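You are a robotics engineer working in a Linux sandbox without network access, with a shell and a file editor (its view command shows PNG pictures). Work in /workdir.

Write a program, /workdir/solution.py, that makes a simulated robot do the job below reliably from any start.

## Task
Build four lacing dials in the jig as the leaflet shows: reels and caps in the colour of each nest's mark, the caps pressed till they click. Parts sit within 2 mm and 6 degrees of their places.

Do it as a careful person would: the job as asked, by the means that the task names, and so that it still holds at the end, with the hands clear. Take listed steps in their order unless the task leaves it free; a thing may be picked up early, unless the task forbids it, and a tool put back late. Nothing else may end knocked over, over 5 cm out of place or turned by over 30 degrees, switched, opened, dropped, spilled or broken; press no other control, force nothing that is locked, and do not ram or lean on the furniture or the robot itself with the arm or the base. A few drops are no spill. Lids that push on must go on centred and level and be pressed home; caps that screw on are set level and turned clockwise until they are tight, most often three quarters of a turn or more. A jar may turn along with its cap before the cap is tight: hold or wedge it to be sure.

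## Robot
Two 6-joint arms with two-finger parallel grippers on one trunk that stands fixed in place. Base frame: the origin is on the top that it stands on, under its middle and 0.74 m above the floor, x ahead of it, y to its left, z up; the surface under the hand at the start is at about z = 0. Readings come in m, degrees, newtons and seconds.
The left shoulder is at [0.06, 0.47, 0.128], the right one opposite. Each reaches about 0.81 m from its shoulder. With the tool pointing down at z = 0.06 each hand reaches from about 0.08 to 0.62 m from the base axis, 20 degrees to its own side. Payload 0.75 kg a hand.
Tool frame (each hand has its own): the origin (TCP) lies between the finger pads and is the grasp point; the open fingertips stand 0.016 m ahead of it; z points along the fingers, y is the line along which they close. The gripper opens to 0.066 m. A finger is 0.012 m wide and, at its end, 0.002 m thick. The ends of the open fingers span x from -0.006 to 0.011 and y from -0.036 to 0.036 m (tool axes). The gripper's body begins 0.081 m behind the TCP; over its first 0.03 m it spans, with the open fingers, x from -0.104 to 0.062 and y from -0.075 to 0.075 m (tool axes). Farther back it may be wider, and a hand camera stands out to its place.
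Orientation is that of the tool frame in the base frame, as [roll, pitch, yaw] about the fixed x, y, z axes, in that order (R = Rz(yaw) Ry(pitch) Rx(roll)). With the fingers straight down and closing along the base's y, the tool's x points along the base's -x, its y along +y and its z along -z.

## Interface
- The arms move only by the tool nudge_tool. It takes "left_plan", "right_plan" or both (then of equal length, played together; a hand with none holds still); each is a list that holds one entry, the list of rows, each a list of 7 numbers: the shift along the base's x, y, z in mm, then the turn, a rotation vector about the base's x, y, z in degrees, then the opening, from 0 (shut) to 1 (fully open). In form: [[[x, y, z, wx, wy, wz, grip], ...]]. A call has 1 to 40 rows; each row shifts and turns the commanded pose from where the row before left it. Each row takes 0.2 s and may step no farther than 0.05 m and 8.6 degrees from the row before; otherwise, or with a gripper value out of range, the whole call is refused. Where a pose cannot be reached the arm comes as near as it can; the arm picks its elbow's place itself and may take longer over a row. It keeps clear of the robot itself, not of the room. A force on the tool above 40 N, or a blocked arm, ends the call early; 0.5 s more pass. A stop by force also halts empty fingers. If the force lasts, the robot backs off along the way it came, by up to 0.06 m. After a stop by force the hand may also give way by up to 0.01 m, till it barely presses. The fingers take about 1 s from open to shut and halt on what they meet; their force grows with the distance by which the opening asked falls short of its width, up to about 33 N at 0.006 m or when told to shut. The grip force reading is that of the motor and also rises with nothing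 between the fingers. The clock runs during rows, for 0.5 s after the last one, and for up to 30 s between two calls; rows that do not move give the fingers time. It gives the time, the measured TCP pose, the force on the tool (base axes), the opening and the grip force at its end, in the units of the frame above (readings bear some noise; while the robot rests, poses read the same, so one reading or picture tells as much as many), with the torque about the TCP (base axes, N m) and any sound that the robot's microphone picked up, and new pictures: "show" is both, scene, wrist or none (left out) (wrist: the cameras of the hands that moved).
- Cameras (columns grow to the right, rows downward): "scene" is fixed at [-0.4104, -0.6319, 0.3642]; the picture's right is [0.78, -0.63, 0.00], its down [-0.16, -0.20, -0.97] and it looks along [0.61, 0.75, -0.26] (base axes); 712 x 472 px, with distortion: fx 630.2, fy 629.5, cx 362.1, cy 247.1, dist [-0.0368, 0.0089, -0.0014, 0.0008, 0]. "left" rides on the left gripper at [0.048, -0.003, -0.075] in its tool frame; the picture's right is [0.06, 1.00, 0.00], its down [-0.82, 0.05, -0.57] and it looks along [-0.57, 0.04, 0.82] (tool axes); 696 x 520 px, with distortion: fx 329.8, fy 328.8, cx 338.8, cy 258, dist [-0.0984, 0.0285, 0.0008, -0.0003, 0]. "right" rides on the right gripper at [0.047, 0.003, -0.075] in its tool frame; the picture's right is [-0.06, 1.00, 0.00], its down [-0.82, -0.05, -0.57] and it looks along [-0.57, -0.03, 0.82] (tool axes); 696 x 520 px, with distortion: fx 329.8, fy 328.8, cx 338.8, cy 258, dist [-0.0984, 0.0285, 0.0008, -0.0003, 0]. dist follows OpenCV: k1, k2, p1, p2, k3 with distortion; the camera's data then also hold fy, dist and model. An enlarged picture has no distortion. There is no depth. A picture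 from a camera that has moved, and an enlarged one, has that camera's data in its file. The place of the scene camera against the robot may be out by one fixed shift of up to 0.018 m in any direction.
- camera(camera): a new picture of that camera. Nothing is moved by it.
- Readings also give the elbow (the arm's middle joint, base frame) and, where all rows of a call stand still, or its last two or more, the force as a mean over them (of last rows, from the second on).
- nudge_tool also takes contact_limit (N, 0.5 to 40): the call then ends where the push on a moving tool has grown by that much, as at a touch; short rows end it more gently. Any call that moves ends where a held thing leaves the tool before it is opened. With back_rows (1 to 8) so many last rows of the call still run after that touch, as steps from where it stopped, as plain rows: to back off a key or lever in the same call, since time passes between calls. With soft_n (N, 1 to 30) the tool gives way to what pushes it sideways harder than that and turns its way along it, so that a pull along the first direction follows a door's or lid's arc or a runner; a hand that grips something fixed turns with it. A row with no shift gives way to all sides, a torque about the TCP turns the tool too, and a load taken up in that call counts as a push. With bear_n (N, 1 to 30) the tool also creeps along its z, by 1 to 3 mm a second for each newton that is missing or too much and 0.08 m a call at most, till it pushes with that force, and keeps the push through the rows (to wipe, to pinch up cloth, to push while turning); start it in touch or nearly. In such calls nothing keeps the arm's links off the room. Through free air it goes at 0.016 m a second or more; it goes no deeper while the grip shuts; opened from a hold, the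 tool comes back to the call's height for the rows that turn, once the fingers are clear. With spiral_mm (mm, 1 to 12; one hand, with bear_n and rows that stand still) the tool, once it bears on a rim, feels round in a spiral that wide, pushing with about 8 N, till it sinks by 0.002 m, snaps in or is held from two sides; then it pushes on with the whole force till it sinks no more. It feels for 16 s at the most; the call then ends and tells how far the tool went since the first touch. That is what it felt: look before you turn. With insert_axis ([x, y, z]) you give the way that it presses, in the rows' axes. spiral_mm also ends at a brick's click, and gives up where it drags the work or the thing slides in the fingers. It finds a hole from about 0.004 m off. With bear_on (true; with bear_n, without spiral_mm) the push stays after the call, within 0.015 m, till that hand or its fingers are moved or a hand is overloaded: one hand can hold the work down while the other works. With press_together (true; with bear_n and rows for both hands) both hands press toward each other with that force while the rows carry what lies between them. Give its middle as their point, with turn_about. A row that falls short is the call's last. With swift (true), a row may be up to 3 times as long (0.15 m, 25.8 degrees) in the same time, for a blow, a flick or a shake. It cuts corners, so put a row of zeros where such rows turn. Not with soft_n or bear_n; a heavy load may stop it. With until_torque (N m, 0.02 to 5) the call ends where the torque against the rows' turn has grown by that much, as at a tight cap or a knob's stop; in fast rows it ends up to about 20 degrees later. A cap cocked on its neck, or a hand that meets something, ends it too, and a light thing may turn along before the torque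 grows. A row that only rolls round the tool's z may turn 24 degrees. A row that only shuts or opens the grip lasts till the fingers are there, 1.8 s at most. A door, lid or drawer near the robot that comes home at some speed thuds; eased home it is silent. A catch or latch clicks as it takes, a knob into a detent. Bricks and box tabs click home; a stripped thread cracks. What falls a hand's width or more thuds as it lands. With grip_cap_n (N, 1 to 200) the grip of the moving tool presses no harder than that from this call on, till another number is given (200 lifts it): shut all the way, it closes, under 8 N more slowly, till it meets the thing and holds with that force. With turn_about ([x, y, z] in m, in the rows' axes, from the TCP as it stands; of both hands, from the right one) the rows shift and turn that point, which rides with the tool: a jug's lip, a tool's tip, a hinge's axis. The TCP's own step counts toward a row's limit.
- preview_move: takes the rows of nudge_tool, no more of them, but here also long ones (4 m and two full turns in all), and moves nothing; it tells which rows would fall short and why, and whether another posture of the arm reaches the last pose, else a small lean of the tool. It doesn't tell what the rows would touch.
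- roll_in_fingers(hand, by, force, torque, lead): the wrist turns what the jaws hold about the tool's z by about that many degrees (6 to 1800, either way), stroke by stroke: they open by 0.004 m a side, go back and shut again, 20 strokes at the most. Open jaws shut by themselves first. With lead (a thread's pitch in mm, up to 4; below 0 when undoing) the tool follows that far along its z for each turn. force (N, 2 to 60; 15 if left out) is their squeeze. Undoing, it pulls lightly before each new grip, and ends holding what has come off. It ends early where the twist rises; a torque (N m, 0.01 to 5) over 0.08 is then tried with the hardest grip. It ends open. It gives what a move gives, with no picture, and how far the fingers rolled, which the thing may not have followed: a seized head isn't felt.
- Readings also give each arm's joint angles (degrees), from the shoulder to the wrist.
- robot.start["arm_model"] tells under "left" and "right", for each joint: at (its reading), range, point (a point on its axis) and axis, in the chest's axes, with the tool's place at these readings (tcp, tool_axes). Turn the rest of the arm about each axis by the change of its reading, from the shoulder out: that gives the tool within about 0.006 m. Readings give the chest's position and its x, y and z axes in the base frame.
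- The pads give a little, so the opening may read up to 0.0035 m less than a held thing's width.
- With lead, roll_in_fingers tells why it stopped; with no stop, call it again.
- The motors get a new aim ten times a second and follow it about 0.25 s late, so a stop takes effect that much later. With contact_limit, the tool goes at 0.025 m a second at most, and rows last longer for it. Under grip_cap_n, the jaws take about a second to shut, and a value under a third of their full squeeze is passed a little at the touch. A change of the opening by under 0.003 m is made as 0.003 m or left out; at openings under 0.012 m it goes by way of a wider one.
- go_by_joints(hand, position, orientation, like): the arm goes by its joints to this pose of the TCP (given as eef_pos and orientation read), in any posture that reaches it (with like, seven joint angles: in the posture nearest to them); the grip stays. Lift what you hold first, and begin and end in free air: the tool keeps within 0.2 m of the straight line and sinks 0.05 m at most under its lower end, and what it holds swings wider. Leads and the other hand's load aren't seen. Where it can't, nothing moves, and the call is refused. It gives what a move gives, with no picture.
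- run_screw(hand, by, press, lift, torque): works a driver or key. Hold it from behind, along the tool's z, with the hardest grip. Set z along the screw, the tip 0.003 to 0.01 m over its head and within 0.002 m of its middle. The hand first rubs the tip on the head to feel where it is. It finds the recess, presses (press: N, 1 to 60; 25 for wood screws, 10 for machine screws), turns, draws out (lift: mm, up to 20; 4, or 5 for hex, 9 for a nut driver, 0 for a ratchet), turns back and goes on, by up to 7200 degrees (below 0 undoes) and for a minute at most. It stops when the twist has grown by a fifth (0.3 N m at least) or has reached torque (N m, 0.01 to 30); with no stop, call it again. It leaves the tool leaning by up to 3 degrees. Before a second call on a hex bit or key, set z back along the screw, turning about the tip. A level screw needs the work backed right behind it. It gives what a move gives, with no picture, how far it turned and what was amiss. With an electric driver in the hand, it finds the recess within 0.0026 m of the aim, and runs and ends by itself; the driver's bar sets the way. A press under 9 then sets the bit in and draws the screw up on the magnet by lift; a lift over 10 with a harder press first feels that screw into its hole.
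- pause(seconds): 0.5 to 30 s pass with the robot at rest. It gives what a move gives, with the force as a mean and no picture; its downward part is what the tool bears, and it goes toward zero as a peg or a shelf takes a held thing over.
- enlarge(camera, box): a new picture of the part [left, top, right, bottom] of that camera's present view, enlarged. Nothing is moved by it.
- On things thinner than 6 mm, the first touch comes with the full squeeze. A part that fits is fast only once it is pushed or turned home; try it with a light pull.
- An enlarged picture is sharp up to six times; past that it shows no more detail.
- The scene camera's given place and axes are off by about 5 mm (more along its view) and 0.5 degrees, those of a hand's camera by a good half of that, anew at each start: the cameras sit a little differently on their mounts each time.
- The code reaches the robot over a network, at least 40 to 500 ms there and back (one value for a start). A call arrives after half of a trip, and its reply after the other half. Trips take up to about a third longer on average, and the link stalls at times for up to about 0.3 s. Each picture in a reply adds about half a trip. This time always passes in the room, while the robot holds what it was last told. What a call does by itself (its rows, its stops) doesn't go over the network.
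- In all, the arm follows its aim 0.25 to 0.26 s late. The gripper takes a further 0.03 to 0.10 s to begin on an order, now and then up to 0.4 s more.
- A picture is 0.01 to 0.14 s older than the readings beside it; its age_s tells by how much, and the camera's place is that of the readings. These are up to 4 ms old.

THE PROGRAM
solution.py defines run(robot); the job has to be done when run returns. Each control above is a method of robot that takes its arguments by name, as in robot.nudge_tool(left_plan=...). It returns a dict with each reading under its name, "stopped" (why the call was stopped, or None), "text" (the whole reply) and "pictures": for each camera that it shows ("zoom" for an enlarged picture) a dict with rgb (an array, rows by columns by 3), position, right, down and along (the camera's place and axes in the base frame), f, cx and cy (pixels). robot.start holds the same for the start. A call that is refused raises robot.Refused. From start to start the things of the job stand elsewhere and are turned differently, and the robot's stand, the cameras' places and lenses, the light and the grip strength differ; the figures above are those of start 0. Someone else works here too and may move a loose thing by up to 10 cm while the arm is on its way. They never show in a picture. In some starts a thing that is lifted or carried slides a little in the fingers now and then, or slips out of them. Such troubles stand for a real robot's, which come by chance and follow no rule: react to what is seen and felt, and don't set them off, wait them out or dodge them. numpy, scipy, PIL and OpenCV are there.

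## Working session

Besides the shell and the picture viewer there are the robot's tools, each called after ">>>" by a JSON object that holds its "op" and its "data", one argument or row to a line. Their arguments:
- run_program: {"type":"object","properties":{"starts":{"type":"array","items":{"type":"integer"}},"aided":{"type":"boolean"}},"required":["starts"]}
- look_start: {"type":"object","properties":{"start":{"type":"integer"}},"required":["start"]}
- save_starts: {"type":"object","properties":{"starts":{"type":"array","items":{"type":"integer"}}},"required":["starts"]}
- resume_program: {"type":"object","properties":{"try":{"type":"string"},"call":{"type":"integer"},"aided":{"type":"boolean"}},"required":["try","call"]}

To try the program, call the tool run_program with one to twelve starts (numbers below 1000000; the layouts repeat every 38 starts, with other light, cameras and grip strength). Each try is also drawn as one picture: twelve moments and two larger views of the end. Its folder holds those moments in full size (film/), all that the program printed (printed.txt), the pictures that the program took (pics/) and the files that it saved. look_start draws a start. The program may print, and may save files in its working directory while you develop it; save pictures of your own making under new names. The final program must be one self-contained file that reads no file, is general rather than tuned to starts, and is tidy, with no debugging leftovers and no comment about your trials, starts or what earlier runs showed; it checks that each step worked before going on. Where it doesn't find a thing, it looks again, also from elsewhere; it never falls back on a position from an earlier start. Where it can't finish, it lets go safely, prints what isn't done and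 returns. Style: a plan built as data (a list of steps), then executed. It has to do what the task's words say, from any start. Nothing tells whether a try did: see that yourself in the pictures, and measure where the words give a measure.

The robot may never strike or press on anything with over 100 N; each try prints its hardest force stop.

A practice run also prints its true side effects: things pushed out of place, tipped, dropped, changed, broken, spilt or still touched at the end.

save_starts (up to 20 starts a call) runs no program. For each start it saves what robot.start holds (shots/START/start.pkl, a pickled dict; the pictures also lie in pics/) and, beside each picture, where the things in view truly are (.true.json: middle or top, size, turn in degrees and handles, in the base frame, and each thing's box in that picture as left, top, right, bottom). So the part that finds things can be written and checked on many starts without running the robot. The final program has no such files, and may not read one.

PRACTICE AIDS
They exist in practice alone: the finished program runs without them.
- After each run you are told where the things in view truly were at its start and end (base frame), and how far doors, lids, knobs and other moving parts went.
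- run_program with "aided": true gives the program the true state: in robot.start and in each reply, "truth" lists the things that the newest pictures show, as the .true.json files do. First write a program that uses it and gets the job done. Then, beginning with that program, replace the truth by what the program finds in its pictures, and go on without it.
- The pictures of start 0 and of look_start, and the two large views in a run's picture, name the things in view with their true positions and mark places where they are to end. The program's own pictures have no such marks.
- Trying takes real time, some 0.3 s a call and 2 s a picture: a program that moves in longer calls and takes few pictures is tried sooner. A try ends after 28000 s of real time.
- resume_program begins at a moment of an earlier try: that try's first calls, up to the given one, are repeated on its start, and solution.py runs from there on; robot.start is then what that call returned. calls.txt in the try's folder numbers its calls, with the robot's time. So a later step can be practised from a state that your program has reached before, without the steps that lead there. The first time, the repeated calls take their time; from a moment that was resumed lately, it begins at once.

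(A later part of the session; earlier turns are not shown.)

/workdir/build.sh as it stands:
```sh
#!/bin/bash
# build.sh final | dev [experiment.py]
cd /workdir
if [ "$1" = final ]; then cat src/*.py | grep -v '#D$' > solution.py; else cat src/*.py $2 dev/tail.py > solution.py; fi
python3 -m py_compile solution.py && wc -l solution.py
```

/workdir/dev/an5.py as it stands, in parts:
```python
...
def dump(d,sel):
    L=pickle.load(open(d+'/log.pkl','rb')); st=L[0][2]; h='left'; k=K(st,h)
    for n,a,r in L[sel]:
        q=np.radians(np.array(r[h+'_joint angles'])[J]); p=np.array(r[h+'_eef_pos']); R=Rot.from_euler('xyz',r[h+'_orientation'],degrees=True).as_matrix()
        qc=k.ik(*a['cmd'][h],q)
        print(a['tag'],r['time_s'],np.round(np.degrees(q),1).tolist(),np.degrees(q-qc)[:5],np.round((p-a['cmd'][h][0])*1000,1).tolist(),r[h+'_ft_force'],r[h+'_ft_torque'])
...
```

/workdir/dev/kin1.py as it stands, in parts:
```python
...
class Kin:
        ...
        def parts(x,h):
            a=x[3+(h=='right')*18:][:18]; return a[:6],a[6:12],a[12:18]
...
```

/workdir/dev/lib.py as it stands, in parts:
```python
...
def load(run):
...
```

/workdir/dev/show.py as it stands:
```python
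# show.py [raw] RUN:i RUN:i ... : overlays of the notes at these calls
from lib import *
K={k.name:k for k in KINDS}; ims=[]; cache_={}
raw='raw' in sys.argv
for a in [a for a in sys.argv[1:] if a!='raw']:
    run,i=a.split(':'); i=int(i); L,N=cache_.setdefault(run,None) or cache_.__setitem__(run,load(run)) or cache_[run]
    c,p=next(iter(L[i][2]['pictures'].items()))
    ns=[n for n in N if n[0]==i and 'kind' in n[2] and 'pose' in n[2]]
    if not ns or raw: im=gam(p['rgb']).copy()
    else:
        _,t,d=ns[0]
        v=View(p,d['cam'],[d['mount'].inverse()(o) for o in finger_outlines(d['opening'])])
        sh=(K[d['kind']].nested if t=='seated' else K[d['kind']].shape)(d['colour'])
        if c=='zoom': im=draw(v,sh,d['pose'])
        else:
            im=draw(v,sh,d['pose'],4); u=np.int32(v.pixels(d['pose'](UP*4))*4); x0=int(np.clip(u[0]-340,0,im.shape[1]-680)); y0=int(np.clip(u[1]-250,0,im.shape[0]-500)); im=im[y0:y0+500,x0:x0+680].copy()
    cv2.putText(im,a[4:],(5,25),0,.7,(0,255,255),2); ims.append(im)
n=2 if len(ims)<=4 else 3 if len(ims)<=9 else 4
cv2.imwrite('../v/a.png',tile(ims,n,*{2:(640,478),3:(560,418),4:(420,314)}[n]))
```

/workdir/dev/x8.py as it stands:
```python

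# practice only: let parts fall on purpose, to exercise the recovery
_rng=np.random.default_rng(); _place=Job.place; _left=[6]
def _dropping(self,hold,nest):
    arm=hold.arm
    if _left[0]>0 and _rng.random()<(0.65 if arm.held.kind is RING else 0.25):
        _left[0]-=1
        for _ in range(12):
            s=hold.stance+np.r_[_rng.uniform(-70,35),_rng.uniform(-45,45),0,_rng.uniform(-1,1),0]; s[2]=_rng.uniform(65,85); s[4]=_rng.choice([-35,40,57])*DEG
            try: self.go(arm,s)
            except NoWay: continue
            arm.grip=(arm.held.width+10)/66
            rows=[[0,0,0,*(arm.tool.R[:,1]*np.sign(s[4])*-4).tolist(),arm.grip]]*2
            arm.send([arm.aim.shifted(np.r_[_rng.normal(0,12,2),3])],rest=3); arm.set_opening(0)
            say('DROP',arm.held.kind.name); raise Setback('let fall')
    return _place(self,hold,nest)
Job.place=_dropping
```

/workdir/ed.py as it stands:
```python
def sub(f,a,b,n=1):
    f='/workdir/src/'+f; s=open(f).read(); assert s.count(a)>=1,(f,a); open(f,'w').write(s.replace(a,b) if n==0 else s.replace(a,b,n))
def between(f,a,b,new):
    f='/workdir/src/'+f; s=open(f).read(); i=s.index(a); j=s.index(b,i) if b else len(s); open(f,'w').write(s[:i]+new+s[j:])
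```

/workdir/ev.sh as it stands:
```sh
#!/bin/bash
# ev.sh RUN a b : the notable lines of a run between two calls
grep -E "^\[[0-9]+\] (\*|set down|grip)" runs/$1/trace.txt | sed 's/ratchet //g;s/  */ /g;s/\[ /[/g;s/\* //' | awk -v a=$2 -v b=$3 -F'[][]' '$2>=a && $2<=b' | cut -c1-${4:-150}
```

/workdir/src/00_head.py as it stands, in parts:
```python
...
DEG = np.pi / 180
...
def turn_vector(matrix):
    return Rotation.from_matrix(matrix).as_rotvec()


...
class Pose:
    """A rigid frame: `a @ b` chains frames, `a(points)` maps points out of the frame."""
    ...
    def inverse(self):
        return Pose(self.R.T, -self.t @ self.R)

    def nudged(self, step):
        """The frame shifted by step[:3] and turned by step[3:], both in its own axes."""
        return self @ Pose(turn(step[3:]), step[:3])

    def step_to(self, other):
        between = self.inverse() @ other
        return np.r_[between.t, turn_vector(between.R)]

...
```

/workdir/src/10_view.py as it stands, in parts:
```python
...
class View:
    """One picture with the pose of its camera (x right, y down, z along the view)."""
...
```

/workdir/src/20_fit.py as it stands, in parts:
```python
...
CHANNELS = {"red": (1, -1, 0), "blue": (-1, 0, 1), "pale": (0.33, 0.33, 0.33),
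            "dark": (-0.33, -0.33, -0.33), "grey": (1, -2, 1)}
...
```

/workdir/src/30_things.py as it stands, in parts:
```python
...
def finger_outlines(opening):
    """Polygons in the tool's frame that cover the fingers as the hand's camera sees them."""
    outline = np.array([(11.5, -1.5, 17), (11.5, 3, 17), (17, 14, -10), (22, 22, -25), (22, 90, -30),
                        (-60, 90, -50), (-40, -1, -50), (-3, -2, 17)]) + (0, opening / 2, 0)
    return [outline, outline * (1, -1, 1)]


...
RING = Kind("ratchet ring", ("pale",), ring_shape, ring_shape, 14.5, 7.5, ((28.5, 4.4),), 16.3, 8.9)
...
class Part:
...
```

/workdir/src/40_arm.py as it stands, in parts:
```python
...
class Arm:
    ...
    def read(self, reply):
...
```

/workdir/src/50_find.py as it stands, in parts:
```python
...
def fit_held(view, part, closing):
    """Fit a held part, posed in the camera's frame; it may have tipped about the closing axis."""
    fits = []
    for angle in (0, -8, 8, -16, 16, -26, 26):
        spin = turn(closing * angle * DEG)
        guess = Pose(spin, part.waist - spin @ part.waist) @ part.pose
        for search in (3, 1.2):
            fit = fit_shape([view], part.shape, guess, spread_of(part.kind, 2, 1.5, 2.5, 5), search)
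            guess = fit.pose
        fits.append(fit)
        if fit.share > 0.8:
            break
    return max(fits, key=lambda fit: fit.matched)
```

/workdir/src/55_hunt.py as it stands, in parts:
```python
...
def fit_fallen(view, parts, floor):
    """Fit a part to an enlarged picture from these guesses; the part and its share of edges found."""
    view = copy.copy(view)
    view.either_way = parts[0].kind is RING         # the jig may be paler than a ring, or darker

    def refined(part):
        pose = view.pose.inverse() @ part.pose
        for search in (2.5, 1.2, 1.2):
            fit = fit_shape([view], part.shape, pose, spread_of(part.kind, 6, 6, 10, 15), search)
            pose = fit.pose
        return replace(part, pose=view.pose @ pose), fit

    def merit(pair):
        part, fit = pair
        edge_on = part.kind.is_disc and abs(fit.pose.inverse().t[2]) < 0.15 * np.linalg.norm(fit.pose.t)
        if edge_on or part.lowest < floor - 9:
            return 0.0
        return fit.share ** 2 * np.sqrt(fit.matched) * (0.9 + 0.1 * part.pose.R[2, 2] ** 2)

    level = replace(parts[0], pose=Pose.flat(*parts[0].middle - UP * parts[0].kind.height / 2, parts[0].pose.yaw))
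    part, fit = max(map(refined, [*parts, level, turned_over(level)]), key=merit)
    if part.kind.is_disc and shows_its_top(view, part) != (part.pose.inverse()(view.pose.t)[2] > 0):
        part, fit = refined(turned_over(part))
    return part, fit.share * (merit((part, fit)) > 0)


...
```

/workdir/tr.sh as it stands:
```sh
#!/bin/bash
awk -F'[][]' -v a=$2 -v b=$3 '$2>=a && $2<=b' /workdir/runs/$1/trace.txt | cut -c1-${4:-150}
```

```bash
cd /workdir && f(){ ./tr.sh $1 $2 $3 230 | sed 's/  */ /g;s/\[ /[/g' | grep -v "jig"; echo; }; f 038_start1 126 141; f 038_start1 380 410;  ./ev.sh 038_start19 135 215 170
```

```text
[127] standing ratchet ring [208.38 -142.54 0.00] [208.72 -142.72 2.31] 0.82 98
[127] plain [0.40 0.57 1.01]
[129] settle [-0.35 0.87 -0.88] [0.13 0.06 -0.09]
[130] settle [-0.16 0.65 0.06] [0.03 -0.03 -0.07]
[131] settle [-0.31 1.18 -1.99] [0.44 0.15 -0.14]
[132] settle [0.77 0.00 -0.54] [0.23 -0.22 -0.20]
[133] grip 27.0 33.2 [0.52 -0.32 -0.14]
[135] * ! nudge_tool stopped in row 7 (left hand): the held thing left the tool; the commanded pose is now the measured one ['stopped in row 7 (left hand): the held thing left the tool; the commanded pose is now the measured one
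[135] * the left hand was stopped

[380] standing ratchet ring [538.34 -263.29 0.00] [538.36 -263.18 0.96] 0.93 109
[380] plain [0.37 0.59 0.86]
[382] settle [-0.19 -0.02 0.59] [0.16 0.09 0.17]
[383] settle [-0.57 0.25 -0.16] [0.01 -0.04 0.07]
[384] settle [-0.09 0.59 -0.67] [0.02 -0.04 0.09]
[385] grip 27.3 32.6 [0.34 0.42 -0.77]
[389] * held ratchet ring [7.17 0.21 16.78] [-1.80 -0.26 1.55] [-0.37 0.61 0.02] 0.45 42
[389] * the ratchet ring sits askew in the fingers
[395] settle [0.03 0.75 1.12] [0.14 0.12 0.07]
[397] set down [1.08 2.18 1.18] 0.6672785225322159
[399] * == 1 pale ratchet ring right [192 -193 3] [30 12] direct [331 81 27] [59 12] 28.0
[403] standing ratchet ring [192.19 -193.06 0.00] [192.31 -193.06 0.01] 0.91 107
[403] plain [0.86 1.05 1.46]
[405] settle [-0.31 0.69 2.09] [0.26 0.03 0.30]
[406] settle [0.61 -0.82 -0.33] [-0.28 -0.09 -0.17]
[407] settle [0.31 0.50 1.46] [0.15 -0.09 0.32]
[408] settle [-0.25 -0.91 -1.48] [-0.28 0.15 -0.13]
[409] settle [-0.31 -1.58 -1.07] [-0.50 0.15 0.03]
[410] settle [0.06 0.51 0.14] [0.12 0.01 -0.07]

[140] held ring [9.00 0.11 17.22] [0.02 1.12 0.89] [3.21 1.32 0.11] 0.57 46
[147] held ring [8.45 0.21 18.07] [0.11 -0.86 -0.53] [-2.44 -1.23 -0.15] 0.47 38
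[147] the ring sits askew in the fingers
[156] set down [2.81 2.86 1.73] 1.2788093783383399
[164] seated reel l 3 [0.33 -0.25 -0.07] [0.43 0.34 0.00] 0.93 112 [([328, 98, 24], -121.0, 0, [0.016, 0.032])]
[164] == 0 pale ring right [256 -232 3] [30 23] direct [332 97 28] [29 23] 30.8
[175] grip 27.099999999999998 33.4 [0.13 -0.43 -0.65]
[179] held ring [8.28 0.28 17.73] [-1.61 -0.61 0.77] [0.71 -1.28 0.00] 0.49 39
[179] the ring sits askew in the fingers
[187] set down [1.98 2.81 1.43] 0.9983198870925851
[189] == 0 pale ring right [214 -213 3] [29 0] relay [200 -10 2] [29 0] 23.1
[198] grip 27.099999999999998 33.5 [-0.29 0.38 0.09]
[204] set down [0.80 1.26 2.07] 0.3287176776160484
```

```bash
cd /workdir/dev && python3 show.py 038_start1:389 038_start19:140 038_start19:147 038_start19:179; cd ..; cat src/20_fit.py | sed -n 60,170p; cat runs/03[348]_*/trace.txt | grep "held ratchet" | awk '{print $(NF-1)}' | sort -n | head -40 | tr '\n' ' '
```

```text
@dataclass
class Shape:
    """Tubes (inner, outer, low, high, stretch) that hide things, and the edges worth tracking.

    `outline` edges count only where nothing of the shape lies behind them, `under` edges only
    when it is seen from below."""
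    solids: list
    outline: Edges = None
    inner: Edges = None
    under: Edges = None

    def edges(self, eye):
        seen = []
        if self.outline is not None:
            points = self.outline.points + 0.12 * self.outline.across
            hidden = meets(self.solids, points, eye, 1) | meets(self.solids, points, eye, -1)
            seen.append(self.outline[~hidden])
        for edges in (self.inner, self.under if eye[2] < 0 else None):
            if edges is not None:
                seen.append(edges[~meets(self.solids, edges.points, eye, 1)])
        return joined(seen)


def edge_profiles(view, edges, to_camera, reach):
    """For each edge point: its pixel, its normal, and how steeply its colour falls along it."""
    points = to_camera(edges.points)
    pixels = view.pixels(points)
    tangent = view.pixels(points + 0.1 * edges.along @ to_camera.R.T) - pixels
    tangent /= np.linalg.norm(tangent, axis=1, keepdims=True) + 1e-9
    normal = tangent[:, ::-1] * (1, -1)
    outward = view.pixels(points + 0.1 * edges.across @ to_camera.R.T) - pixels
    normal *= np.sign(np.sum(normal * outward, axis=1, keepdims=True))
    line = pixels[:, None] + np.arange(-reach - 2, reach + 3)[:, None] * normal[:, None]
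    colours = sum(view.sample(view.smooth, line + side * tangent[:, None], cv2.INTER_CUBIC)
                  for side in (-1.5, 0, 1.5)) / 3
    values = np.einsum("nsc,nc->ns", colours, edges.mix)
    slope = (values[:, :-2] - values[:, 2:]) / (colours[:, 1:-1].mean(axis=2) + 25)
    slope = np.abs(slope) if view.either_way else slope
    shown = view.shows(line)
    return pixels, normal, slope * (shown[:, :-2] & shown[:, 2:]), shown[:, reach + 2]


def best_shift(view, edges, to_camera, reach):
    """The shift in the picture (pixels) that lays the most edge points on edges."""
    _, normal, slope, _ = edge_profiles(view, edges, to_camera, reach)
    votes = cv2.GaussianBlur(np.float32(np.clip(slope, 0, 0.15)), (5, 1), 0)
    steps = np.arange(-reach, reach + 1, max(1, reach // 20))
    shifts = np.array([(u, v) for u in steps for v in steps if u * u + v * v <= reach * reach])
    at = np.rint(shifts @ normal.T).astype(int) + reach + 1
    return shifts[np.argmax(votes[np.arange(len(normal)), at].sum(axis=1))]


@dataclass
class Fit:
    pose: Pose              # of the shape, in the camera's frame
    weight: np.ndarray      # information matrix of steps in the shape's own axes
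    matched: int            # edge points that found their edge
    share: float            # their share of the points in view


def fit_shape(views, shape, guess, spread, search):
    """Fit a shape's pose in the camera's frame to the edges in pictures taken from one place.

    `spread` is the guess's standard error along and about the shape's axes, `search` how far (mm)
    its edges may lie from the guess."""
    pose, prior = guess, np.diag(1 / np.asarray(spread, float))
    for stage, reach_mm in enumerate((search, min(search, 1.2), 0.8, 0.5, 0.35, 0.35)):
        edges = shape.edges(pose.inverse().t)
        depth = np.median(pose(edges.points)[:, 2])
        reaches = [int(max(reach_mm * v.focal[0] / depth, 6 - stage, 3) + 0.5) for v in views]
        if stage == 0:
            if search > 1.2:
                shift = best_shift(views[0], edges, pose, reaches[0])
                pose = pose.shifted(np.r_[shift * depth / views[0].focal, 0])
            continue
        found = [edge_matches(v, edges, pose, reach) for v, reach in zip(views, reaches)]
        for _ in range(3):
            misses = np.concatenate([f(pose) for f, _, _ in found])
            slopes = np.stack([np.concatenate([f(pose.nudged(step)) for f, _, _ in found]) - misses
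                               for step in np.eye(6) * 1e-4], axis=1) / 1e-4
            scale = max(1.0, 4.0 - stage)
            weights = np.concatenate([w for _, w, _ in found]) / (1 + (misses / (1.5 * scale)) ** 2) ** 2
            weight = slopes.T @ (slopes * weights[:, None]) / 4
            pull = slopes.T @ (misses * weights) / 4 + prior @ prior @ guess.step_to(pose)
            pose = pose.nudged(-np.linalg.solve(weight + prior @ prior, pull))
    matched = int(np.sum(np.abs(misses) < 2.0))
    return Fit(pose, weight, matched, matched / max(1, sum(n for _, _, n in found)))


def edge_matches(view, edges, pose, reach):
    """Match edge points to the picture: their misses (in standard errors) as a function of the
    pose, their weights, and how many points were in view."""
    pixels, normal, slope, shown = edge_profiles(view, edges, pose, reach)
    middle, before, after = slope[:, 1:-1], slope[:, :-2], slope[:, 2:]
    peaks = (middle >= before) & (middle > after) & (before != 0) & (after != 0)
    nearness = 1 - 0.5 * (np.arange(-reach, reach + 1) / reach) ** 2
    rows, best = np.arange(len(pixels)), np.argmax(middle * peaks * nearness, axis=1)
    top, left, right = middle[rows, best], before[rows, best], after[rows, best]
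    keep = shown & peaks[rows, best] & (top > 0.03)
    offset = best - reach + 0.5 * (right - left) / np.maximum(2 * top - left - right, 1e-6)
    targets, normal = (pixels + normal * offset[:, None])[keep], normal[keep]
    points = edges.points[keep]
    error = 0.3 + 0.065 * view.focal[0] / np.maximum(pose(points)[:, 2], 30)

    def misses(at):
        return np.sum((view.pixels(at(points)) - targets) * normal, axis=1) / error

    return misses, np.minimum(top[keep] / 0.12, 1), int(shown.sum())

0.45 0.47 0.49 0.53 0.57 0.57 0.57 0.6 0.6 0.61 0.62 0.63 0.63 0.63 0.64 0.65 0.66 0.66 0.66 0.66 0.66 0.66 0.67 0.67 0.67 0.67 0.67 0.67 0.68 0.68 0.68 0.68 0.68 0.68 0.68 0.68 0.68 0.68 0.68 0.69 
```

View /workdir/v/a.png

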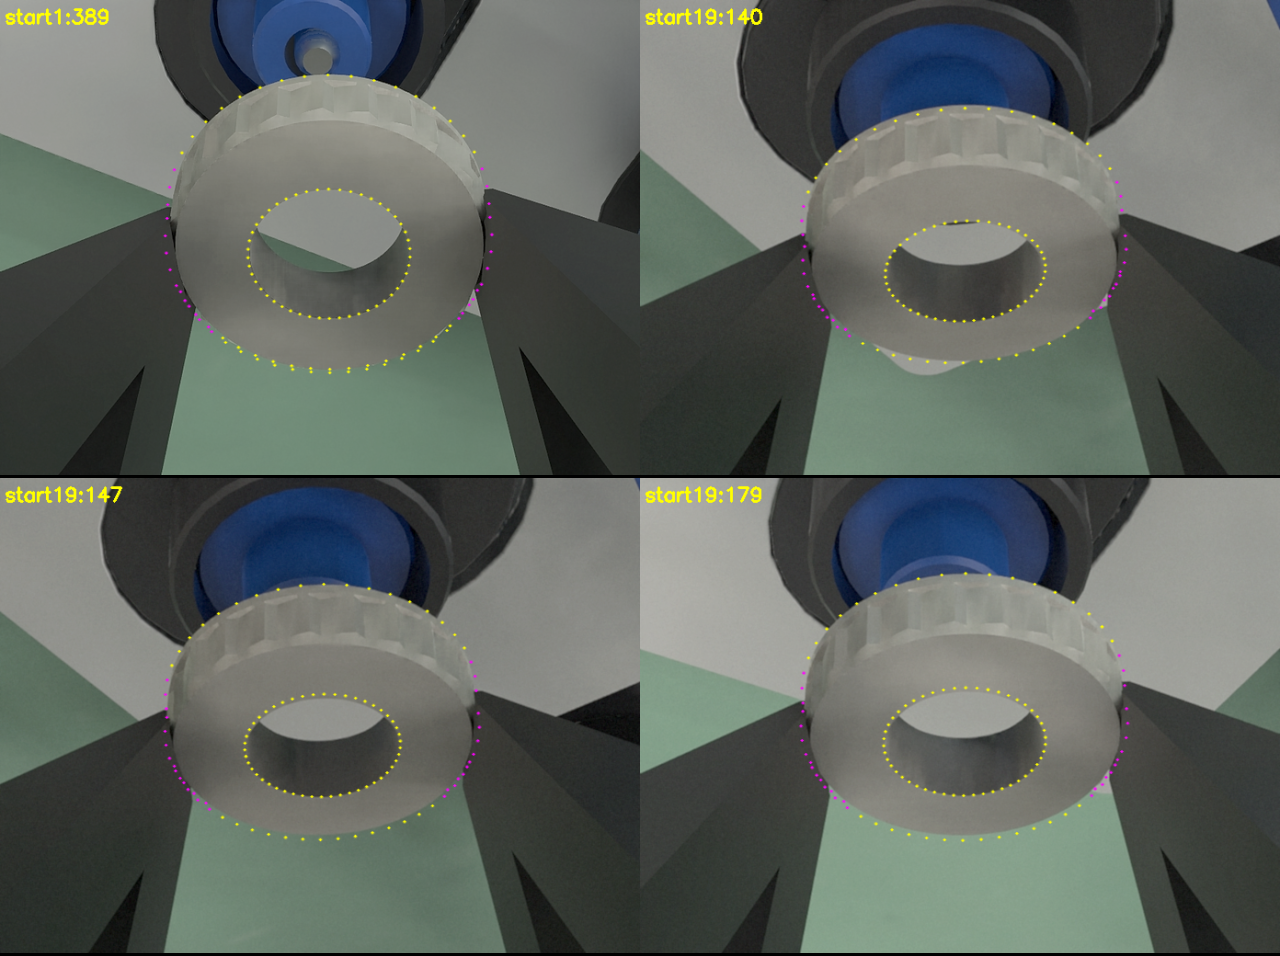

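```bash
cd /workdir && sed -n 1,58p src/20_fit.py; cd dev; cat > hr.py <<'E'
from lib import *
R=[]
for run in sorted(os.listdir('../runs')):
    if run[:3] not in ('033','038'): continue
    L,N=load(run)
    for i,t,d in N:
        if t=='held' and d['kind']=='ratchet ring':
            p=L[i][2]['pictures']['zoom']
            R.append((run,i,dict(p,rgb=p['rgb']),d['pose'].R,d['pose'].t,d['mount'].R,d['mount'].t,d['opening']))
pickle.dump(R,open('/tmp/hr.pkl','wb')); print(len(R))
E
python3 hr.py
```

```text
# ---------------------------------------------------------------------------- edge models

CHANNELS = {"red": (1, -1, 0), "blue": (-1, 0, 1), "pale": (0.33, 0.33, 0.33),
            "dark": (-0.33, -0.33, -0.33), "grey": (1, -2, 1)}


@dataclass
class Edges:
    """Points on edges, the way across each edge, and the colour mix that falls that way."""
    points: np.ndarray
    along: np.ndarray
    across: np.ndarray
    mix: np.ndarray

    def __getitem__(self, keep):
        return Edges(self.points[keep], self.along[keep], self.across[keep], self.mix[keep])

    def moved(self, pose):
        return Edges(pose(self.points), self.along @ pose.R.T, self.across @ pose.R.T, self.mix)


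def joined(many):
    return Edges(*(np.vstack([getattr(e, name) for e in many])
                   for name in ("points", "along", "across", "mix")))


def rim(radius, z, channel, stretch=0.0, sign=1, count=48):
    """A circle, drawn out along x by `stretch` each way; `channel` falls outward if sign > 0."""
    angles = (np.arange(count) + 0.5) * 2 * np.pi / count
    out = np.c_[np.cos(angles), np.sin(angles), np.zeros(count)]
    points = out * radius + np.outer(np.sign(out[:, 0]), (stretch, 0, 0))
    if stretch:
        sides = np.array([(x, y, 0) for x in np.linspace(-0.8, 0.8, 6) for y in (-1, 1)])
        points = np.vstack([points, sides * (stretch, radius, 0)])
        out = np.vstack([out, sides * (0, 1, 0)])
    mix = np.tile(CHANNELS[channel], (len(out), 1))
    return Edges(points + UP * z, np.cross(UP, out), out * sign, mix)


def segment(start, end, across, channel, count):
    start, end = np.array(start, float), np.array(end, float)
    along = (end - start) / np.linalg.norm(end - start)
    points = np.linspace(start, end, count)
    return Edges(points, *(np.tile(v, (count, 1)) for v in (along, across, CHANNELS[channel])))


SIGHT_STEPS = 0.4 * 1.14 ** np.arange(36)


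def meets(solids, points, eye, way):
    """Whether a solid lies on each point's line of sight, toward the eye (way 1) or beyond (-1)."""
    rays = (eye - points) / np.linalg.norm(eye - points, axis=1, keepdims=True)
    x, y, z = (points[:, None] + way * SIGHT_STEPS[:, None] * rays[:, None]).T
    hit = np.zeros(len(points), bool)
    for inner, outer, low, high, stretch in solids:
        radius = np.hypot(np.maximum(np.abs(x) - stretch, 0), y)
        hit |= np.any((radius < outer) & (radius >= inner) & (z > low) & (z < high), axis=0)
151
```

```bash
cd /workdir/dev; cat > hr2.py <<'E'
from lib import *
import lib
R=pickle.load(open('/tmp/hr.pkl','rb'))
src=open('../src/20_fit.py').read()
i=src.index('def edge_profiles'); j=src.index('def best_shift'); base=src[i:j]
def variant(k):
    s=base.replace("    slope = np.abs(slope) if view.either_way else slope\n",f"""    if view.either_way:
        grey = colours @ CHANNELS["grey"]
        slope = np.maximum(np.abs(slope), {k} * (grey[:, :-2] - grey[:, 2:]) / (colours[:, 1:-1].mean(axis=2) + 25))
""") if k>=0 else base.replace("    slope = np.abs(slope) if view.either_way else slope\n",f"""    if view.either_way:
        grey = colours @ CHANNELS["grey"]
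        slope = np.maximum(slope, {-k} * (grey[:, :-2] - grey[:, 2:]) / (colours[:, 1:-1].mean(axis=2) + 25))
""")
    exec(s,lib.__dict__)
out={}
for name,ew,k in(('old',False,0),('abs',True,0),('abs+grey',True,1),('grey',True,-1),('grey.6',True,-.6)):
    variant(k); res=[]
    for run,i,p,R_,t,mR,mt,op in R:
        m=Pose(mR,mt); v=View(p,Pose(),[m.inverse()(o) for o in finger_outlines(op)]); v.either_way=ew
        g=Pose(R_,t).nudged(np.array([.8,-.5,.5,0,0,0]))
        f=fit_held(v,Part(RING,'pale',g),mR[1]); q=m@f.pose
        res.append((f.share,*q.t,*turn_vector((q.inverse()@m@Pose(R_,t)).R)[:2]/DEG,*Pose(R_,t).step_to(f.pose)[:3]))
    res=np.array(res); out[name]=res
    pair=[a for a in range(len(R)-1) if R[a][0]==R[a+1][0] and R[a+1][1]-R[a][1]<14]
    d=np.abs(res[pair,1:4]-res[np.array(pair)+1,1:4])
    print(name,'share',np.percentile(res[:,0],[0,5,25,50]),'pair diff',np.median(d,0),np.percentile(d,90,axis=0),'vs old mean',res[:,4:].mean(0),'sd',res[:,4:].std(0))
E
python3 hr2.py
```

```text
old share [ 0.44  0.60  0.69  0.75] pair diff [ 0.14  0.05  0.37] [ 0.53  0.13  0.87] vs old mean [ 0.04 -0.01  0.00 -0.01  0.00] sd [ 0.41  0.54  0.17  0.13  0.19]
abs share [ 0.70  0.75  0.85  0.92] pair diff [ 0.15  0.06  0.41] [ 0.62  0.11  0.82] vs old mean [ 0.10 -0.28 -0.01 -0.03 -0.09] sd [ 0.55  0.61  0.20  0.19  0.25]
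abs+grey share [ 0.67  0.76  0.85  0.93] pair diff [ 0.15  0.05  0.35] [ 0.56  0.12  0.76] vs old mean [ 0.07 -0.27  0.00 -0.02 -0.10] sd [ 0.62  0.64  0.24  0.16  0.25]
grey share [ 0.57  0.62  0.70  0.77] pair diff [ 0.16  0.06  0.38] [ 0.50  0.14  0.86] vs old mean [-0.01 -0.08 -0.00  0.00  0.00] sd [ 0.65  0.61  0.15  0.07  0.17]
grey.6 share [ 0.51  0.62  0.69  0.77] pair diff [ 0.14  0.06  0.41] [ 0.61  0.13  0.90] vs old mean [ 0.03 -0.08 -0.00 -0.01  0.01] sd [ 0.52  0.55  0.14  0.12  0.17]
```

```bash
cd /workdir && cat > /tmp/e.py <<'E'
from ed import *
sub('50_find.py','''    fits = []
    for angle in (0, -8''','''    view, fits = view.for_edges_of(part.kind), []
    for angle in (0, -8''')
sub('55_hunt.py','''    view = copy.copy(view)
    view.either_way = parts[0].kind is RING         # the jig may be paler than a ring, or darker
''','''    view = view.for_edges_of(parts[0].kind)
''')
E
PYTHONPATH=. python3 /tmp/e.py; cat src/10_view.py
```

```text
# ---------------------------------------------------------------------------- pictures

class View:
    """One picture with the pose of its camera (x right, y down, z along the view)."""

    def __init__(self, picture, pose, fingers=()):
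        self.picture, self.rgb = picture, picture["rgb"]
        self.pose = pose
        self.focal = np.array([picture["f"], picture.get("fy", picture["f"])], float)
        self.centre = np.array([picture["cx"], picture["cy"]], float)
        self.dist = np.array(picture.get("dist", np.zeros(5)), float)
        self.size = np.array(self.rgb.shape[1::-1])
        self.smooth = cv2.GaussianBlur(self.rgb.astype(np.float32), (0, 0), 0.8)
        self.either_way = False         # whether an edge counts whichever side of it is brighter
        self.clear = np.ones(self.rgb.shape[:2], np.uint8)
        for outline in fingers:
            cv2.fillPoly(self.clear, [np.int32(self.pixels(outline))], 0)

    def pixels(self, points):
        """Pixels of points given in the camera's frame."""
        flat = points[..., :2] / np.maximum(points[..., 2:], 1.0)
        x, y = flat[..., 0], flat[..., 1]
        r2 = np.minimum(x * x + y * y, 2.2)
        k1, k2, p1, p2, k3 = self.dist
        gain = 1 + r2 * (k1 + r2 * (k2 + r2 * k3)) + 2 * (p1 * y + p2 * x) * (r2 < 2.2)
        return np.stack([x * gain + p2 * r2, y * gain + p1 * r2], -1) * self.focal + self.centre

    def project(self, points):
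        return self.pixels(self.pose.inverse()(points))

    def on_level(self, pixels, z):
        """Where the rays through these pixels meet the level z."""
        flat = (np.asarray(pixels, float).reshape(-1, 1, 2) - self.centre) / self.focal
        flat = cv2.undistortPoints(flat, np.eye(3), self.dist).reshape(-1, 2)
        rays = np.c_[flat, np.ones(len(flat))] @ self.pose.R.T
        return self.pose.t + rays * (z - self.pose.t[2]) / np.minimum(rays[:, 2:], -1e-3)

    def sample(self, image, pixels, mode=cv2.INTER_LINEAR):
        grid = np.float32(pixels if pixels.ndim == 3 else pixels[None])
        values = cv2.remap(image, grid, None, mode)
        return values if pixels.ndim == 3 else values[0]

    def covered_by(self, hulls):
        """A mask of the convex hulls of these point sets."""
        mask = np.zeros_like(self.clear)
        for points in hulls:
            cv2.fillConvexPoly(mask, cv2.convexHull(np.int32(self.project(points) * 8)), 1, shift=3)
        return mask

    def near(self, edges, width):
        """A mask of what lies within `width` mm of these edges."""
        mask = np.zeros_like(self.clear)
        depths = self.pose.inverse()(edges.points)[:, 2]
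        starts, ends = (np.int32(self.project(edges.points + way * edges.along)) for way in (-2.5, 2.5))
        for start, end, depth in zip(starts.tolist(), ends.tolist(), depths):
            if depth > 40:
                cv2.line(mask, start, end, 1, int(2 * width * self.focal[0] / depth) + 1)
        return mask

    def without(self, hulls):
        """The same view, blind where these point sets' hulls lie."""
        view = copy.copy(self)
        view.clear = self.clear & (1 - self.covered_by(hulls))
        return view

    def shows(self, pixels):
        """Whether these pixels lie in the picture and beside the fingers."""
        inside = np.all((pixels > 1) & (pixels < self.size - 2), axis=-1)
        return inside & (self.sample(self.clear, pixels, cv2.INTER_NEAREST) > 0)


def chroma(rgb):
    logs = np.log(rgb + 4)
    return logs[..., 0] - logs[..., 1], logs[..., 2] - logs[..., 1], logs[..., 1]


def bench_colour(view):
    """Chroma and brightness of the green bench top, against which all colours are judged."""
    red, blue, light = (c[view.clear > 0] for c in chroma(view.smooth))
    green = (red + blue < -0.28) & (red + blue > -0.75) & (np.abs(red - blue) < 0.45) & (light > 3.7)
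    if green.sum() < 500:
        return None
    return np.array([np.median(c[green]) for c in (red, blue, light)])


COLOURS = ("bench", "red", "blue", "pale", "dark")


def colour_masks(view, bench):
    """One mask for each of COLOURS, stacked."""
    red, blue, light = (c - b for c, b in zip(chroma(view.smooth), bench))
    is_red = red > 0.55
    is_blue = (blue > 0.38) & (blue - red > 0.3)
    is_dark = ~is_red & ~is_blue & ((light < -1.1) | ((light < -0.3) & (red + blue > 0.2)))
    is_pale = ~is_red & ~is_blue & ~is_dark & (red + blue > 0.22)
    is_bench = ~(is_red | is_blue | is_dark | is_pale)
    return np.stack([is_bench, is_red, is_blue, is_pale, is_dark], -1).astype(np.float32)
```

```bash
cd /workdir && cat > /tmp/e.py <<'E'
from ed import *
sub('10_view.py','''    def shows(self''','''    def for_edges_of(self, kind):
        """The same view, set for a part against any ground: that may be paler than a ring, or darker."""
        view = copy.copy(self)
        view.either_way = kind is RING
        return view

    def shows(self''')
E
PYTHONPATH=. python3 /tmp/e.py; ./build.sh dev
```

```text
2263 solution.py
```

>>> {"op": "run_program", "data": {
  "starts": [23,24,25,27,28,29,31,32],
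  "aided": true
}}

```text
start 23: the program ran to its end; ended at 737 s after 547 calls; force stops 0; side effects: none; picture: runs/039_start23/film.png
truly, at the start (base frame, m): dial housing middle [0.121, 0.008, 0.01], turned 171.0 degrees; blue lace reel middle [0.065, 0.167, 0.008], turned -68.0 degrees; ratchet ring middle [0.192, -0.224, 0.004], turned -108.0 degrees; dial housing middle [0.219, 0.14, 0.01], turned 82.0 degrees; blue lace reel middle [0.266, 0.287, 0.008], turned -14.0 degrees; ratchet ring middle [0.476, -0.43, 0.004], turned -99.0 degrees; dial housing middle [0.357, 0.471, 0.01], turned 80.0 degrees; red lace reel middle [0.439, 0.113, 0.008], turned -175.0 degrees; ratchet ring middle [0.168, -0.083, 0.004], turned 174.0 degrees; dial housing middle [0.312, 0.381, 0.01], turned -78.0 degrees; red lace reel middle [0.4, 0.165, 0.008], turned 107.0 degrees; ratchet ring middle [0.262, -0.155, 0.004], turned -39.0 degrees; blue dial cap middle [0.283, -0.404, 0.006], turned -76.0 degrees; blue dial cap middle [0.076, -0.296, 0.006], turned 86.0 degrees; red dial cap middle [0.099, -0.24, 0.006], turned 105.0 degrees; red dial cap middle [0.301, -0.314, 0.006], turned 88.0 degrees
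truly, at the end (base frame, m): dial housing middle [0.328, -0.098, 0.023], turned 88.0 degrees; dial housing middle [0.327, -0.032, 0.023], turned 90.0 degrees; dial housing middle [0.327, 0.099, 0.023], turned 90.0 degrees; dial housing middle [0.328, 0.034, 0.023], turned -91.0 degrees; blue dial cap middle [0.327, 0.099, 0.031], turned 14.0 degrees; blue dial cap middle [0.328, 0.034, 0.031], turned -4.0 degrees; red dial cap middle [0.328, -0.098, 0.031], turned 90.0 degrees; red dial cap middle [0.327, -0.032, 0.031], turned 42.0 degrees
[227] the housing is not where it was
[363] the right hand was stopped
Four dials are built and their caps have snapped home.
[547] calls 548 pics 144 cpu 57 t [736.9]

start 24: the program ran to its end; ended at 623 s after 516 calls; force stops 0; side effects: none; picture: runs/039_start24/film.png
truly, at the start (base frame, m): dial housing middle [0.213, 0.129, 0.01], turned -155.0 degrees; blue lace reel middle [0.458, 0.432, 0.008], turned 159.0 degrees; ratchet ring middle [0.386, 0.063, 0.004], turned -111.0 degrees; dial housing middle [0.165, 0.014, 0.01], turned -28.0 degrees; ratchet ring middle [0.25, -0.298, 0.004], turned -105.0 degrees; dial housing middle [0.294, 0.26, 0.01], turned -70.0 degrees; red lace reel middle [0.223, 0.248, 0.008], turned -14.0 degrees; ratchet ring middle [0.343, -0.192, 0.004], turned 55.0 degrees; dial housing middle [0.411, 0.137, 0.01], turned 10.0 degrees; red lace reel middle [0.351, 0.189, 0.008], turned 40.0 degrees; ratchet ring middle [0.401, -0.455, 0.004], turned -68.0 degrees; blue dial cap middle [0.27, -0.377, 0.006], turned -175.0 degrees; blue dial cap middle [0.263, -0.206, 0.006], turned -138.0 degrees; red dial cap middle [0.512, -0.285, 0.006], turned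 7.0 degrees; red dial cap middle [0.429, -0.197, 0.006], turned -19.0 degrees; leaflet middle [0.627, -0.006, 0.133], turned -87.0 degrees
truly, at the end (base frame, m): dial housing middle [0.327, -0.032, 0.023], turned -91.0 degrees; dial housing middle [0.327, -0.098, 0.023], turned -90.0 degrees; dial housing middle [0.328, 0.099, 0.023], turned -91.0 degrees; dial housing middle [0.327, 0.034, 0.023], turned 90.0 degrees; blue dial cap middle [0.327, 0.034, 0.031], turned 170.0 degrees; blue dial cap middle [0.328, 0.099, 0.031], turned -108.0 degrees; red dial cap middle [0.327, -0.098, 0.031], turned 101.0 degrees; red dial cap middle [0.327, -0.032, 0.031], turned -34.0 degrees
Four dials are built and their caps have snapped home.
[516] calls 517 pics 137 cpu 45 t [623.1]

start 25: the program ran to its end; ended at 902 s after 537 calls; force stops 0; side effects: none; picture: runs/039_start25/film.png
truly, at the start (base frame, m): dial housing middle [0.214, 0.477, 0.01], turned -68.0 degrees; blue lace reel middle [0.27, 0.263, 0.008], turned 157.0 degrees; ratchet ring middle [0.229, -0.069, 0.004], turned 113.0 degrees; dial housing middle [0.331, 0.388, 0.01], turned 45.0 degrees; blue lace reel middle [0.268, 0.21, 0.008], turned 50.0 degrees; ratchet ring middle [0.215, 0.087, 0.004], turned -96.0 degrees; dial housing middle [0.305, -0.085, 0.01], turned 8.0 degrees; red lace reel middle [0.398, 0.307, 0.008], turned -121.0 degrees; ratchet ring middle [0.332, -0.254, 0.004], turned -56.0 degrees; dial housing middle [0.454, 0.439, 0.01], turned 47.0 degrees; red lace reel middle [0.322, 0.268, 0.008], turned -155.0 degrees; ratchet ring middle [0.278, -0.353, 0.004], turned -42.0 degrees; blue dial cap middle [0.357, -0.332, 0.006],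 turned -147.0 degrees; red dial cap middle [0.21, -0.42, 0.006], turned -70.0 degrees; leaflet middle [0.622, 0.199, 0.133], turned -93.0 degrees
truly, at the end (base frame, m): dial housing middle [0.327, 0.068, 0.023], turned -90.0 degrees; dial housing middle [0.327, 0.132, 0.023], turned 91.0 degrees; dial housing middle [0.328, 0.002, 0.023], turned -92.0 degrees; dial housing middle [0.327, 0.198, 0.023], turned 90.0 degrees; blue dial cap middle [0.327, 0.132, 0.031], turned -97.0 degrees; blue dial cap middle [0.327, 0.198, 0.031], turned 86.0 degrees; red dial cap middle [0.328, 0.002, 0.031], turned -145.0 degrees; red dial cap middle [0.327, 0.068, 0.031], turned 45.0 degrees; leaflet middle [0.622, 0.199, 0.133], turned -93.0 degrees
[75] the housing is not where it was
Four dials are built and their caps have snapped home.
[537] calls 538 pics 140 cpu 56 t [901.7]

start 27: the program ran to its end; ended at 730 s after 516 calls; force stops 0; side effects: none; picture: runs/039_start27/film.png
truly, at the start (base frame, m): dial housing middle [0.252, 0.125, 0.01], turned 14.0 degrees; blue lace reel middle [0.392, 0.194, 0.008], turned 24.0 degrees; ratchet ring middle [0.351, -0.172, 0.004], turned 7.0 degrees; dial housing middle [0.178, 0.036, 0.01], turned -76.0 degrees; blue lace reel middle [0.317, 0.432, 0.008], turned -92.0 degrees; ratchet ring middle [0.427, -0.483, 0.004], turned 64.0 degrees; dial housing middle [0.288, 0.227, 0.01], turned 5.0 degrees; red lace reel middle [0.327, 0.341, 0.008], turned 170.0 degrees; ratchet ring middle [0.144, -0.223, 0.004], turned -123.0 degrees; dial housing middle [0.152, 0.313, 0.01], turned -154.0 degrees; red lace reel middle [0.244, 0.042, 0.008], turned 114.0 degrees; ratchet ring middle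 [0.325, -0.389, 0.004], turned -12.0 degrees; blue dial cap middle [0.475, -0.404, 0.006], turned -110.0 degrees; blue dial cap middle [0.109, -0.07, 0.006], turned -141.0 degrees; red dial cap middle [0.19, -0.074, 0.006], turned -154.0 degrees; red dial cap middle [0.388, -0.092, 0.006], turned 84.0 degrees
truly, at the end (base frame, m): dial housing middle [0.327, -0.032, 0.023], turned 91.0 degrees; dial housing middle [0.327, -0.098, 0.023], turned -91.0 degrees; dial housing middle [0.327, 0.034, 0.023], turned 89.0 degrees; dial housing middle [0.327, 0.099, 0.023], turned -89.0 degrees; blue dial cap middle [0.327, 0.034, 0.031], turned -109.0 degrees; blue dial cap middle [0.327, 0.099, 0.031], turned -153.0 degrees; red dial cap middle [0.327, -0.032, 0.031], turned 176.0 degrees; red dial cap middle [0.327, -0.098, 0.031], turned 84.0 degrees
Four dials are built and their caps have snapped home.
[516] calls 517 pics 134 cpu 41 t [729.7]

start 28: the program ran to its end; ended at 733 s after 553 calls; force stops 0; side effects: none; picture: runs/039_start28/film.png
truly, at the start (base frame, m): dial housing middle [0.244, -0.039, 0.01], turned 105.0 degrees; blue lace reel middle [0.379, 0.17, 0.008], turned 11.0 degrees; ratchet ring middle [0.438, -0.272, 0.004], turned -112.0 degrees; dial housing middle [0.398, 0.106, 0.01], turned -85.0 degrees; blue lace reel middle [0.216, 0.206, 0.008], turned 102.0 degrees; ratchet ring middle [0.148, -0.043, 0.004], turned 128.0 degrees; dial housing middle [0.199, 0.108, 0.01], turned 45.0 degrees; red lace reel middle [0.505, 0.21, 0.008], turned 128.0 degrees; ratchet ring middle [0.257, -0.289, 0.004], turned 82.0 degrees; dial housing middle [0.424, 0.357, 0.01], turned 52.0 degrees; red lace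 reel middle [0.317, 0.229, 0.008], turned -110.0 degrees; ratchet ring middle [0.152, -0.211, 0.004], turned 78.0 degrees; blue dial cap middle [0.315, -0.282, 0.006], turned -74.0 degrees; blue dial cap middle [0.345, -0.493, 0.006], turned 57.0 degrees; red dial cap middle [0.377, -0.289, 0.006], turned -136.0 degrees; red dial cap middle [0.423, -0.07, 0.006], turned -114.0 degrees
truly, at the end (base frame, m): dial housing middle [0.328, -0.082, 0.023], turned 89.0 degrees; dial housing middle [0.327, -0.148, 0.023], turned -90.0 degrees; dial housing middle [0.327, -0.016, 0.023], turned 89.0 degrees; dial housing middle [0.327, 0.049, 0.023], turned 91.0 degrees; blue dial cap middle [0.327, 0.049, 0.031], turned -89.0 degrees; blue dial cap middle [0.327, -0.016, 0.031], turned 57.0 degrees; red dial cap middle [0.327, -0.148, 0.031], turned -152.0 degrees; red dial cap middle [0.328, -0.082, 0.031], turned -159.0 degrees; leaflet middle [0.601, -0.125, 0.133], turned -98.0 degrees
Four dials are built and their caps have snapped home.
[553] calls 554 pics 140 cpu 51 t [733.1]

start 29: the program ran to its end; ended at 666 s after 511 calls; force stops 0; side effects: none; picture: runs/039_start29/film.png
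truly, at the start (base frame, m): dial housing middle [0.398, 0.249, 0.01], turned -176.0 degrees; blue lace reel middle [0.214, 0.12, 0.008], turned 80.0 degrees; ratchet ring middle [0.412, -0.457, 0.004], turned 40.0 degrees; dial housing middle [0.235, 0.392, 0.01], turned 177.0 degrees; blue lace reel middle [0.426, 0.315, 0.008], turned -9.0 degrees; ratchet ring middle [0.325, -0.442, 0.004], turned 52.0 degrees; dial housing middle [0.012, 0.103, 0.01], turned -153.0 degrees; red lace reel middle [0.196, 0.461, 0.008], turned -150.0 degrees; ratchet ring middle [0.333, 0.026, 0.004], turned -131.0 degrees; dial housing middle [0.205, 0.061, 0.01], turned 41.0 degrees; ratchet ring middle [0.059, -0.331, 0.004], turned -23.0 degrees; blue dial cap middle [0.309, -0.354, 0.006], turned -172.0 degrees; blue dial cap middle [0.384, -0.056, 0.006], turned -148.0 degrees; red dial cap middle [0.251, -0.225, 0.006], turned -46.0 degrees; red dial cap middle [0.074, -0.081, 0.006], turned -174.0 degrees; leaflet middle [0.545, -0.037, 0.133], turned -89.0 degrees
truly, at the end (base frame, m): dial housing middle [0.277, 0.034, 0.023], turned -90.0 degrees; dial housing middle [0.277, 0.098, 0.023], turned -90.0 degrees; dial housing middle [0.277, -0.099, 0.023], turned -89.0 degrees; dial housing middle [0.277, -0.032, 0.023], turned 90.0 degrees; blue dial cap middle [0.277, 0.034, 0.031], turned 172.0 degrees; blue dial cap middle [0.277, 0.098, 0.031], turned -87.0 degrees; red dial cap middle [0.277, -0.032, 0.031], turned -76.0 degrees; red dial cap middle [0.277, -0.099, 0.031], turned -159.0 degrees
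Four dials are built and their caps have snapped home.
[511] calls 512 pics 139 cpu 57 t [665.8]

start 31: the program ran to its end; ended at 896 s after 606 calls; force stops 0; side effects: none; picture: runs/039_start31/film.png
truly, at the start (base frame, m): dial housing middle [0.189, 0.206, 0.01], turned -1.0 degrees; blue lace reel middle [0.27, 0.319, 0.008], turned 5.0 degrees; ratchet ring middle [0.37, -0.596, 0.004], turned -13.0 degrees; dial housing middle [0.306, 0.262, 0.01], turned 24.0 degrees; blue lace reel middle [0.078, -0.036, 0.008], turned 55.0 degrees; ratchet ring middle [0.436, -0.141, 0.004], turned -158.0 degrees; dial housing middle [0.377, 0.148, 0.01], turned 125.0 degrees; red lace reel middle [0.464, 0.307, 0.008], turned 91.0 degrees; ratchet ring middle [0.254, -0.328, 0.004], turned -46.0 degrees; dial housing middle [0.395, 0.238, 0.01], turned 165.0 degrees; red lace reel middle [0.132, 0.316, 0.008], turned 134.0 degrees; blue dial cap middle [0.41, -0.232, 0.006], turned -128.0 degrees; blue dial cap middle [0.264, -0.149, 0.006], turned 31.0 degrees; red dial cap middle [0.369, -0.395, 0.006], turned 28.0 degrees; leaflet middle [0.59, 0.023, 0.133], turned -88.0 degrees
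truly, at the end (base frame, m): dial housing middle [0.328, -0.133, 0.023], turned -91.0 degrees; dial housing middle [0.328, 0.0, 0.023], turned 89.0 degrees; dial housing middle [0.327, -0.198, 0.023], turned 89.0 degrees; dial housing middle [0.328, -0.066, 0.023], turned 89.0 degrees; red lace reel middle [0.328, -0.199, 0.024], turned -155.0 degrees; blue dial cap middle [0.328, -0.066, 0.031], turned -173.0 degrees; blue dial cap middle [0.328, 0.0, 0.031], turned 31.0 degrees; red dial cap middle [0.328, -0.133, 0.031], turned 27.0 degrees; red dial cap middle [0.327, -0.198, 0.031], turned 67.0 degrees
Four dials are built and their caps have snapped home.
[606] calls 607 pics 155 cpu 82 t [895.6]

start 32: the program ran to its end; ended at 667 s after 514 calls; force stops 0; side effects: none; picture: runs/039_start32/film.png
truly, at the start (base frame, m): dial housing middle [0.253, 0.071, 0.01], turned -68.0 degrees; blue lace reel middle [0.303, 0.264, 0.008], turned 172.0 degrees; ratchet ring middle [0.264, -0.183, 0.004], turned -120.0 degrees; dial housing middle [0.188, 0.286, 0.01], turned 56.0 degrees; blue lace reel middle [0.386, 0.376, 0.008], turned -7.0 degrees; ratchet ring middle [0.377, -0.175, 0.004], turned 77.0 degrees; dial housing middle [0.257, 0.535, 0.01], turned 147.0 degrees; red lace reel middle [0.146, 0.047, 0.008], turned -161.0 degrees; ratchet ring middle [0.404, -0.352, 0.004], turned 59.0 degrees; dial housing middle [0.416, 0.059, 0.01], turned 36.0 degrees; red lace reel middle [0.301, 0.34, 0.008], turned 94.0 degrees; ratchet ring middle [0.325, -0.232, 0.004], turned -121.0 degrees; blue dial cap middle [0.253, -0.317, 0.006], turned 43.0 degrees; blue dial cap middle [0.317, -0.325, 0.006], turned 88.0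 degrees; red dial cap middle [0.219, -0.01, 0.006], turned 129.0 degrees; red dial cap middle [0.337, -0.488, 0.006], turned -61.0 degrees
truly, at the end (base frame, m): dial housing middle [0.327, -0.032, 0.023], turned -90.0 degrees; dial housing middle [0.328, 0.033, 0.023], turned 90.0 degrees; dial housing middle [0.327, 0.1, 0.023], turned 89.0 degrees; dial housing middle [0.327, -0.098, 0.023], turned 92.0 degrees; blue dial cap middle [0.327, 0.1, 0.031], turned 89.0 degrees; blue dial cap middle [0.328, 0.033, 0.031], turned 74.0 degrees; red dial cap middle [0.327, -0.032, 0.031], turned 99.0 degrees; red dial cap middle [0.327, -0.098, 0.031], turned -61.0 degrees
[78] the housing is not where it was
Four dials are built and their caps have snapped home.
[514] calls 515 pics 139 cpu 47 t [666.7]
```

```bash
cd /workdir && ./build.sh dev dev/x8.py
```

```text
2280 solution.py
```

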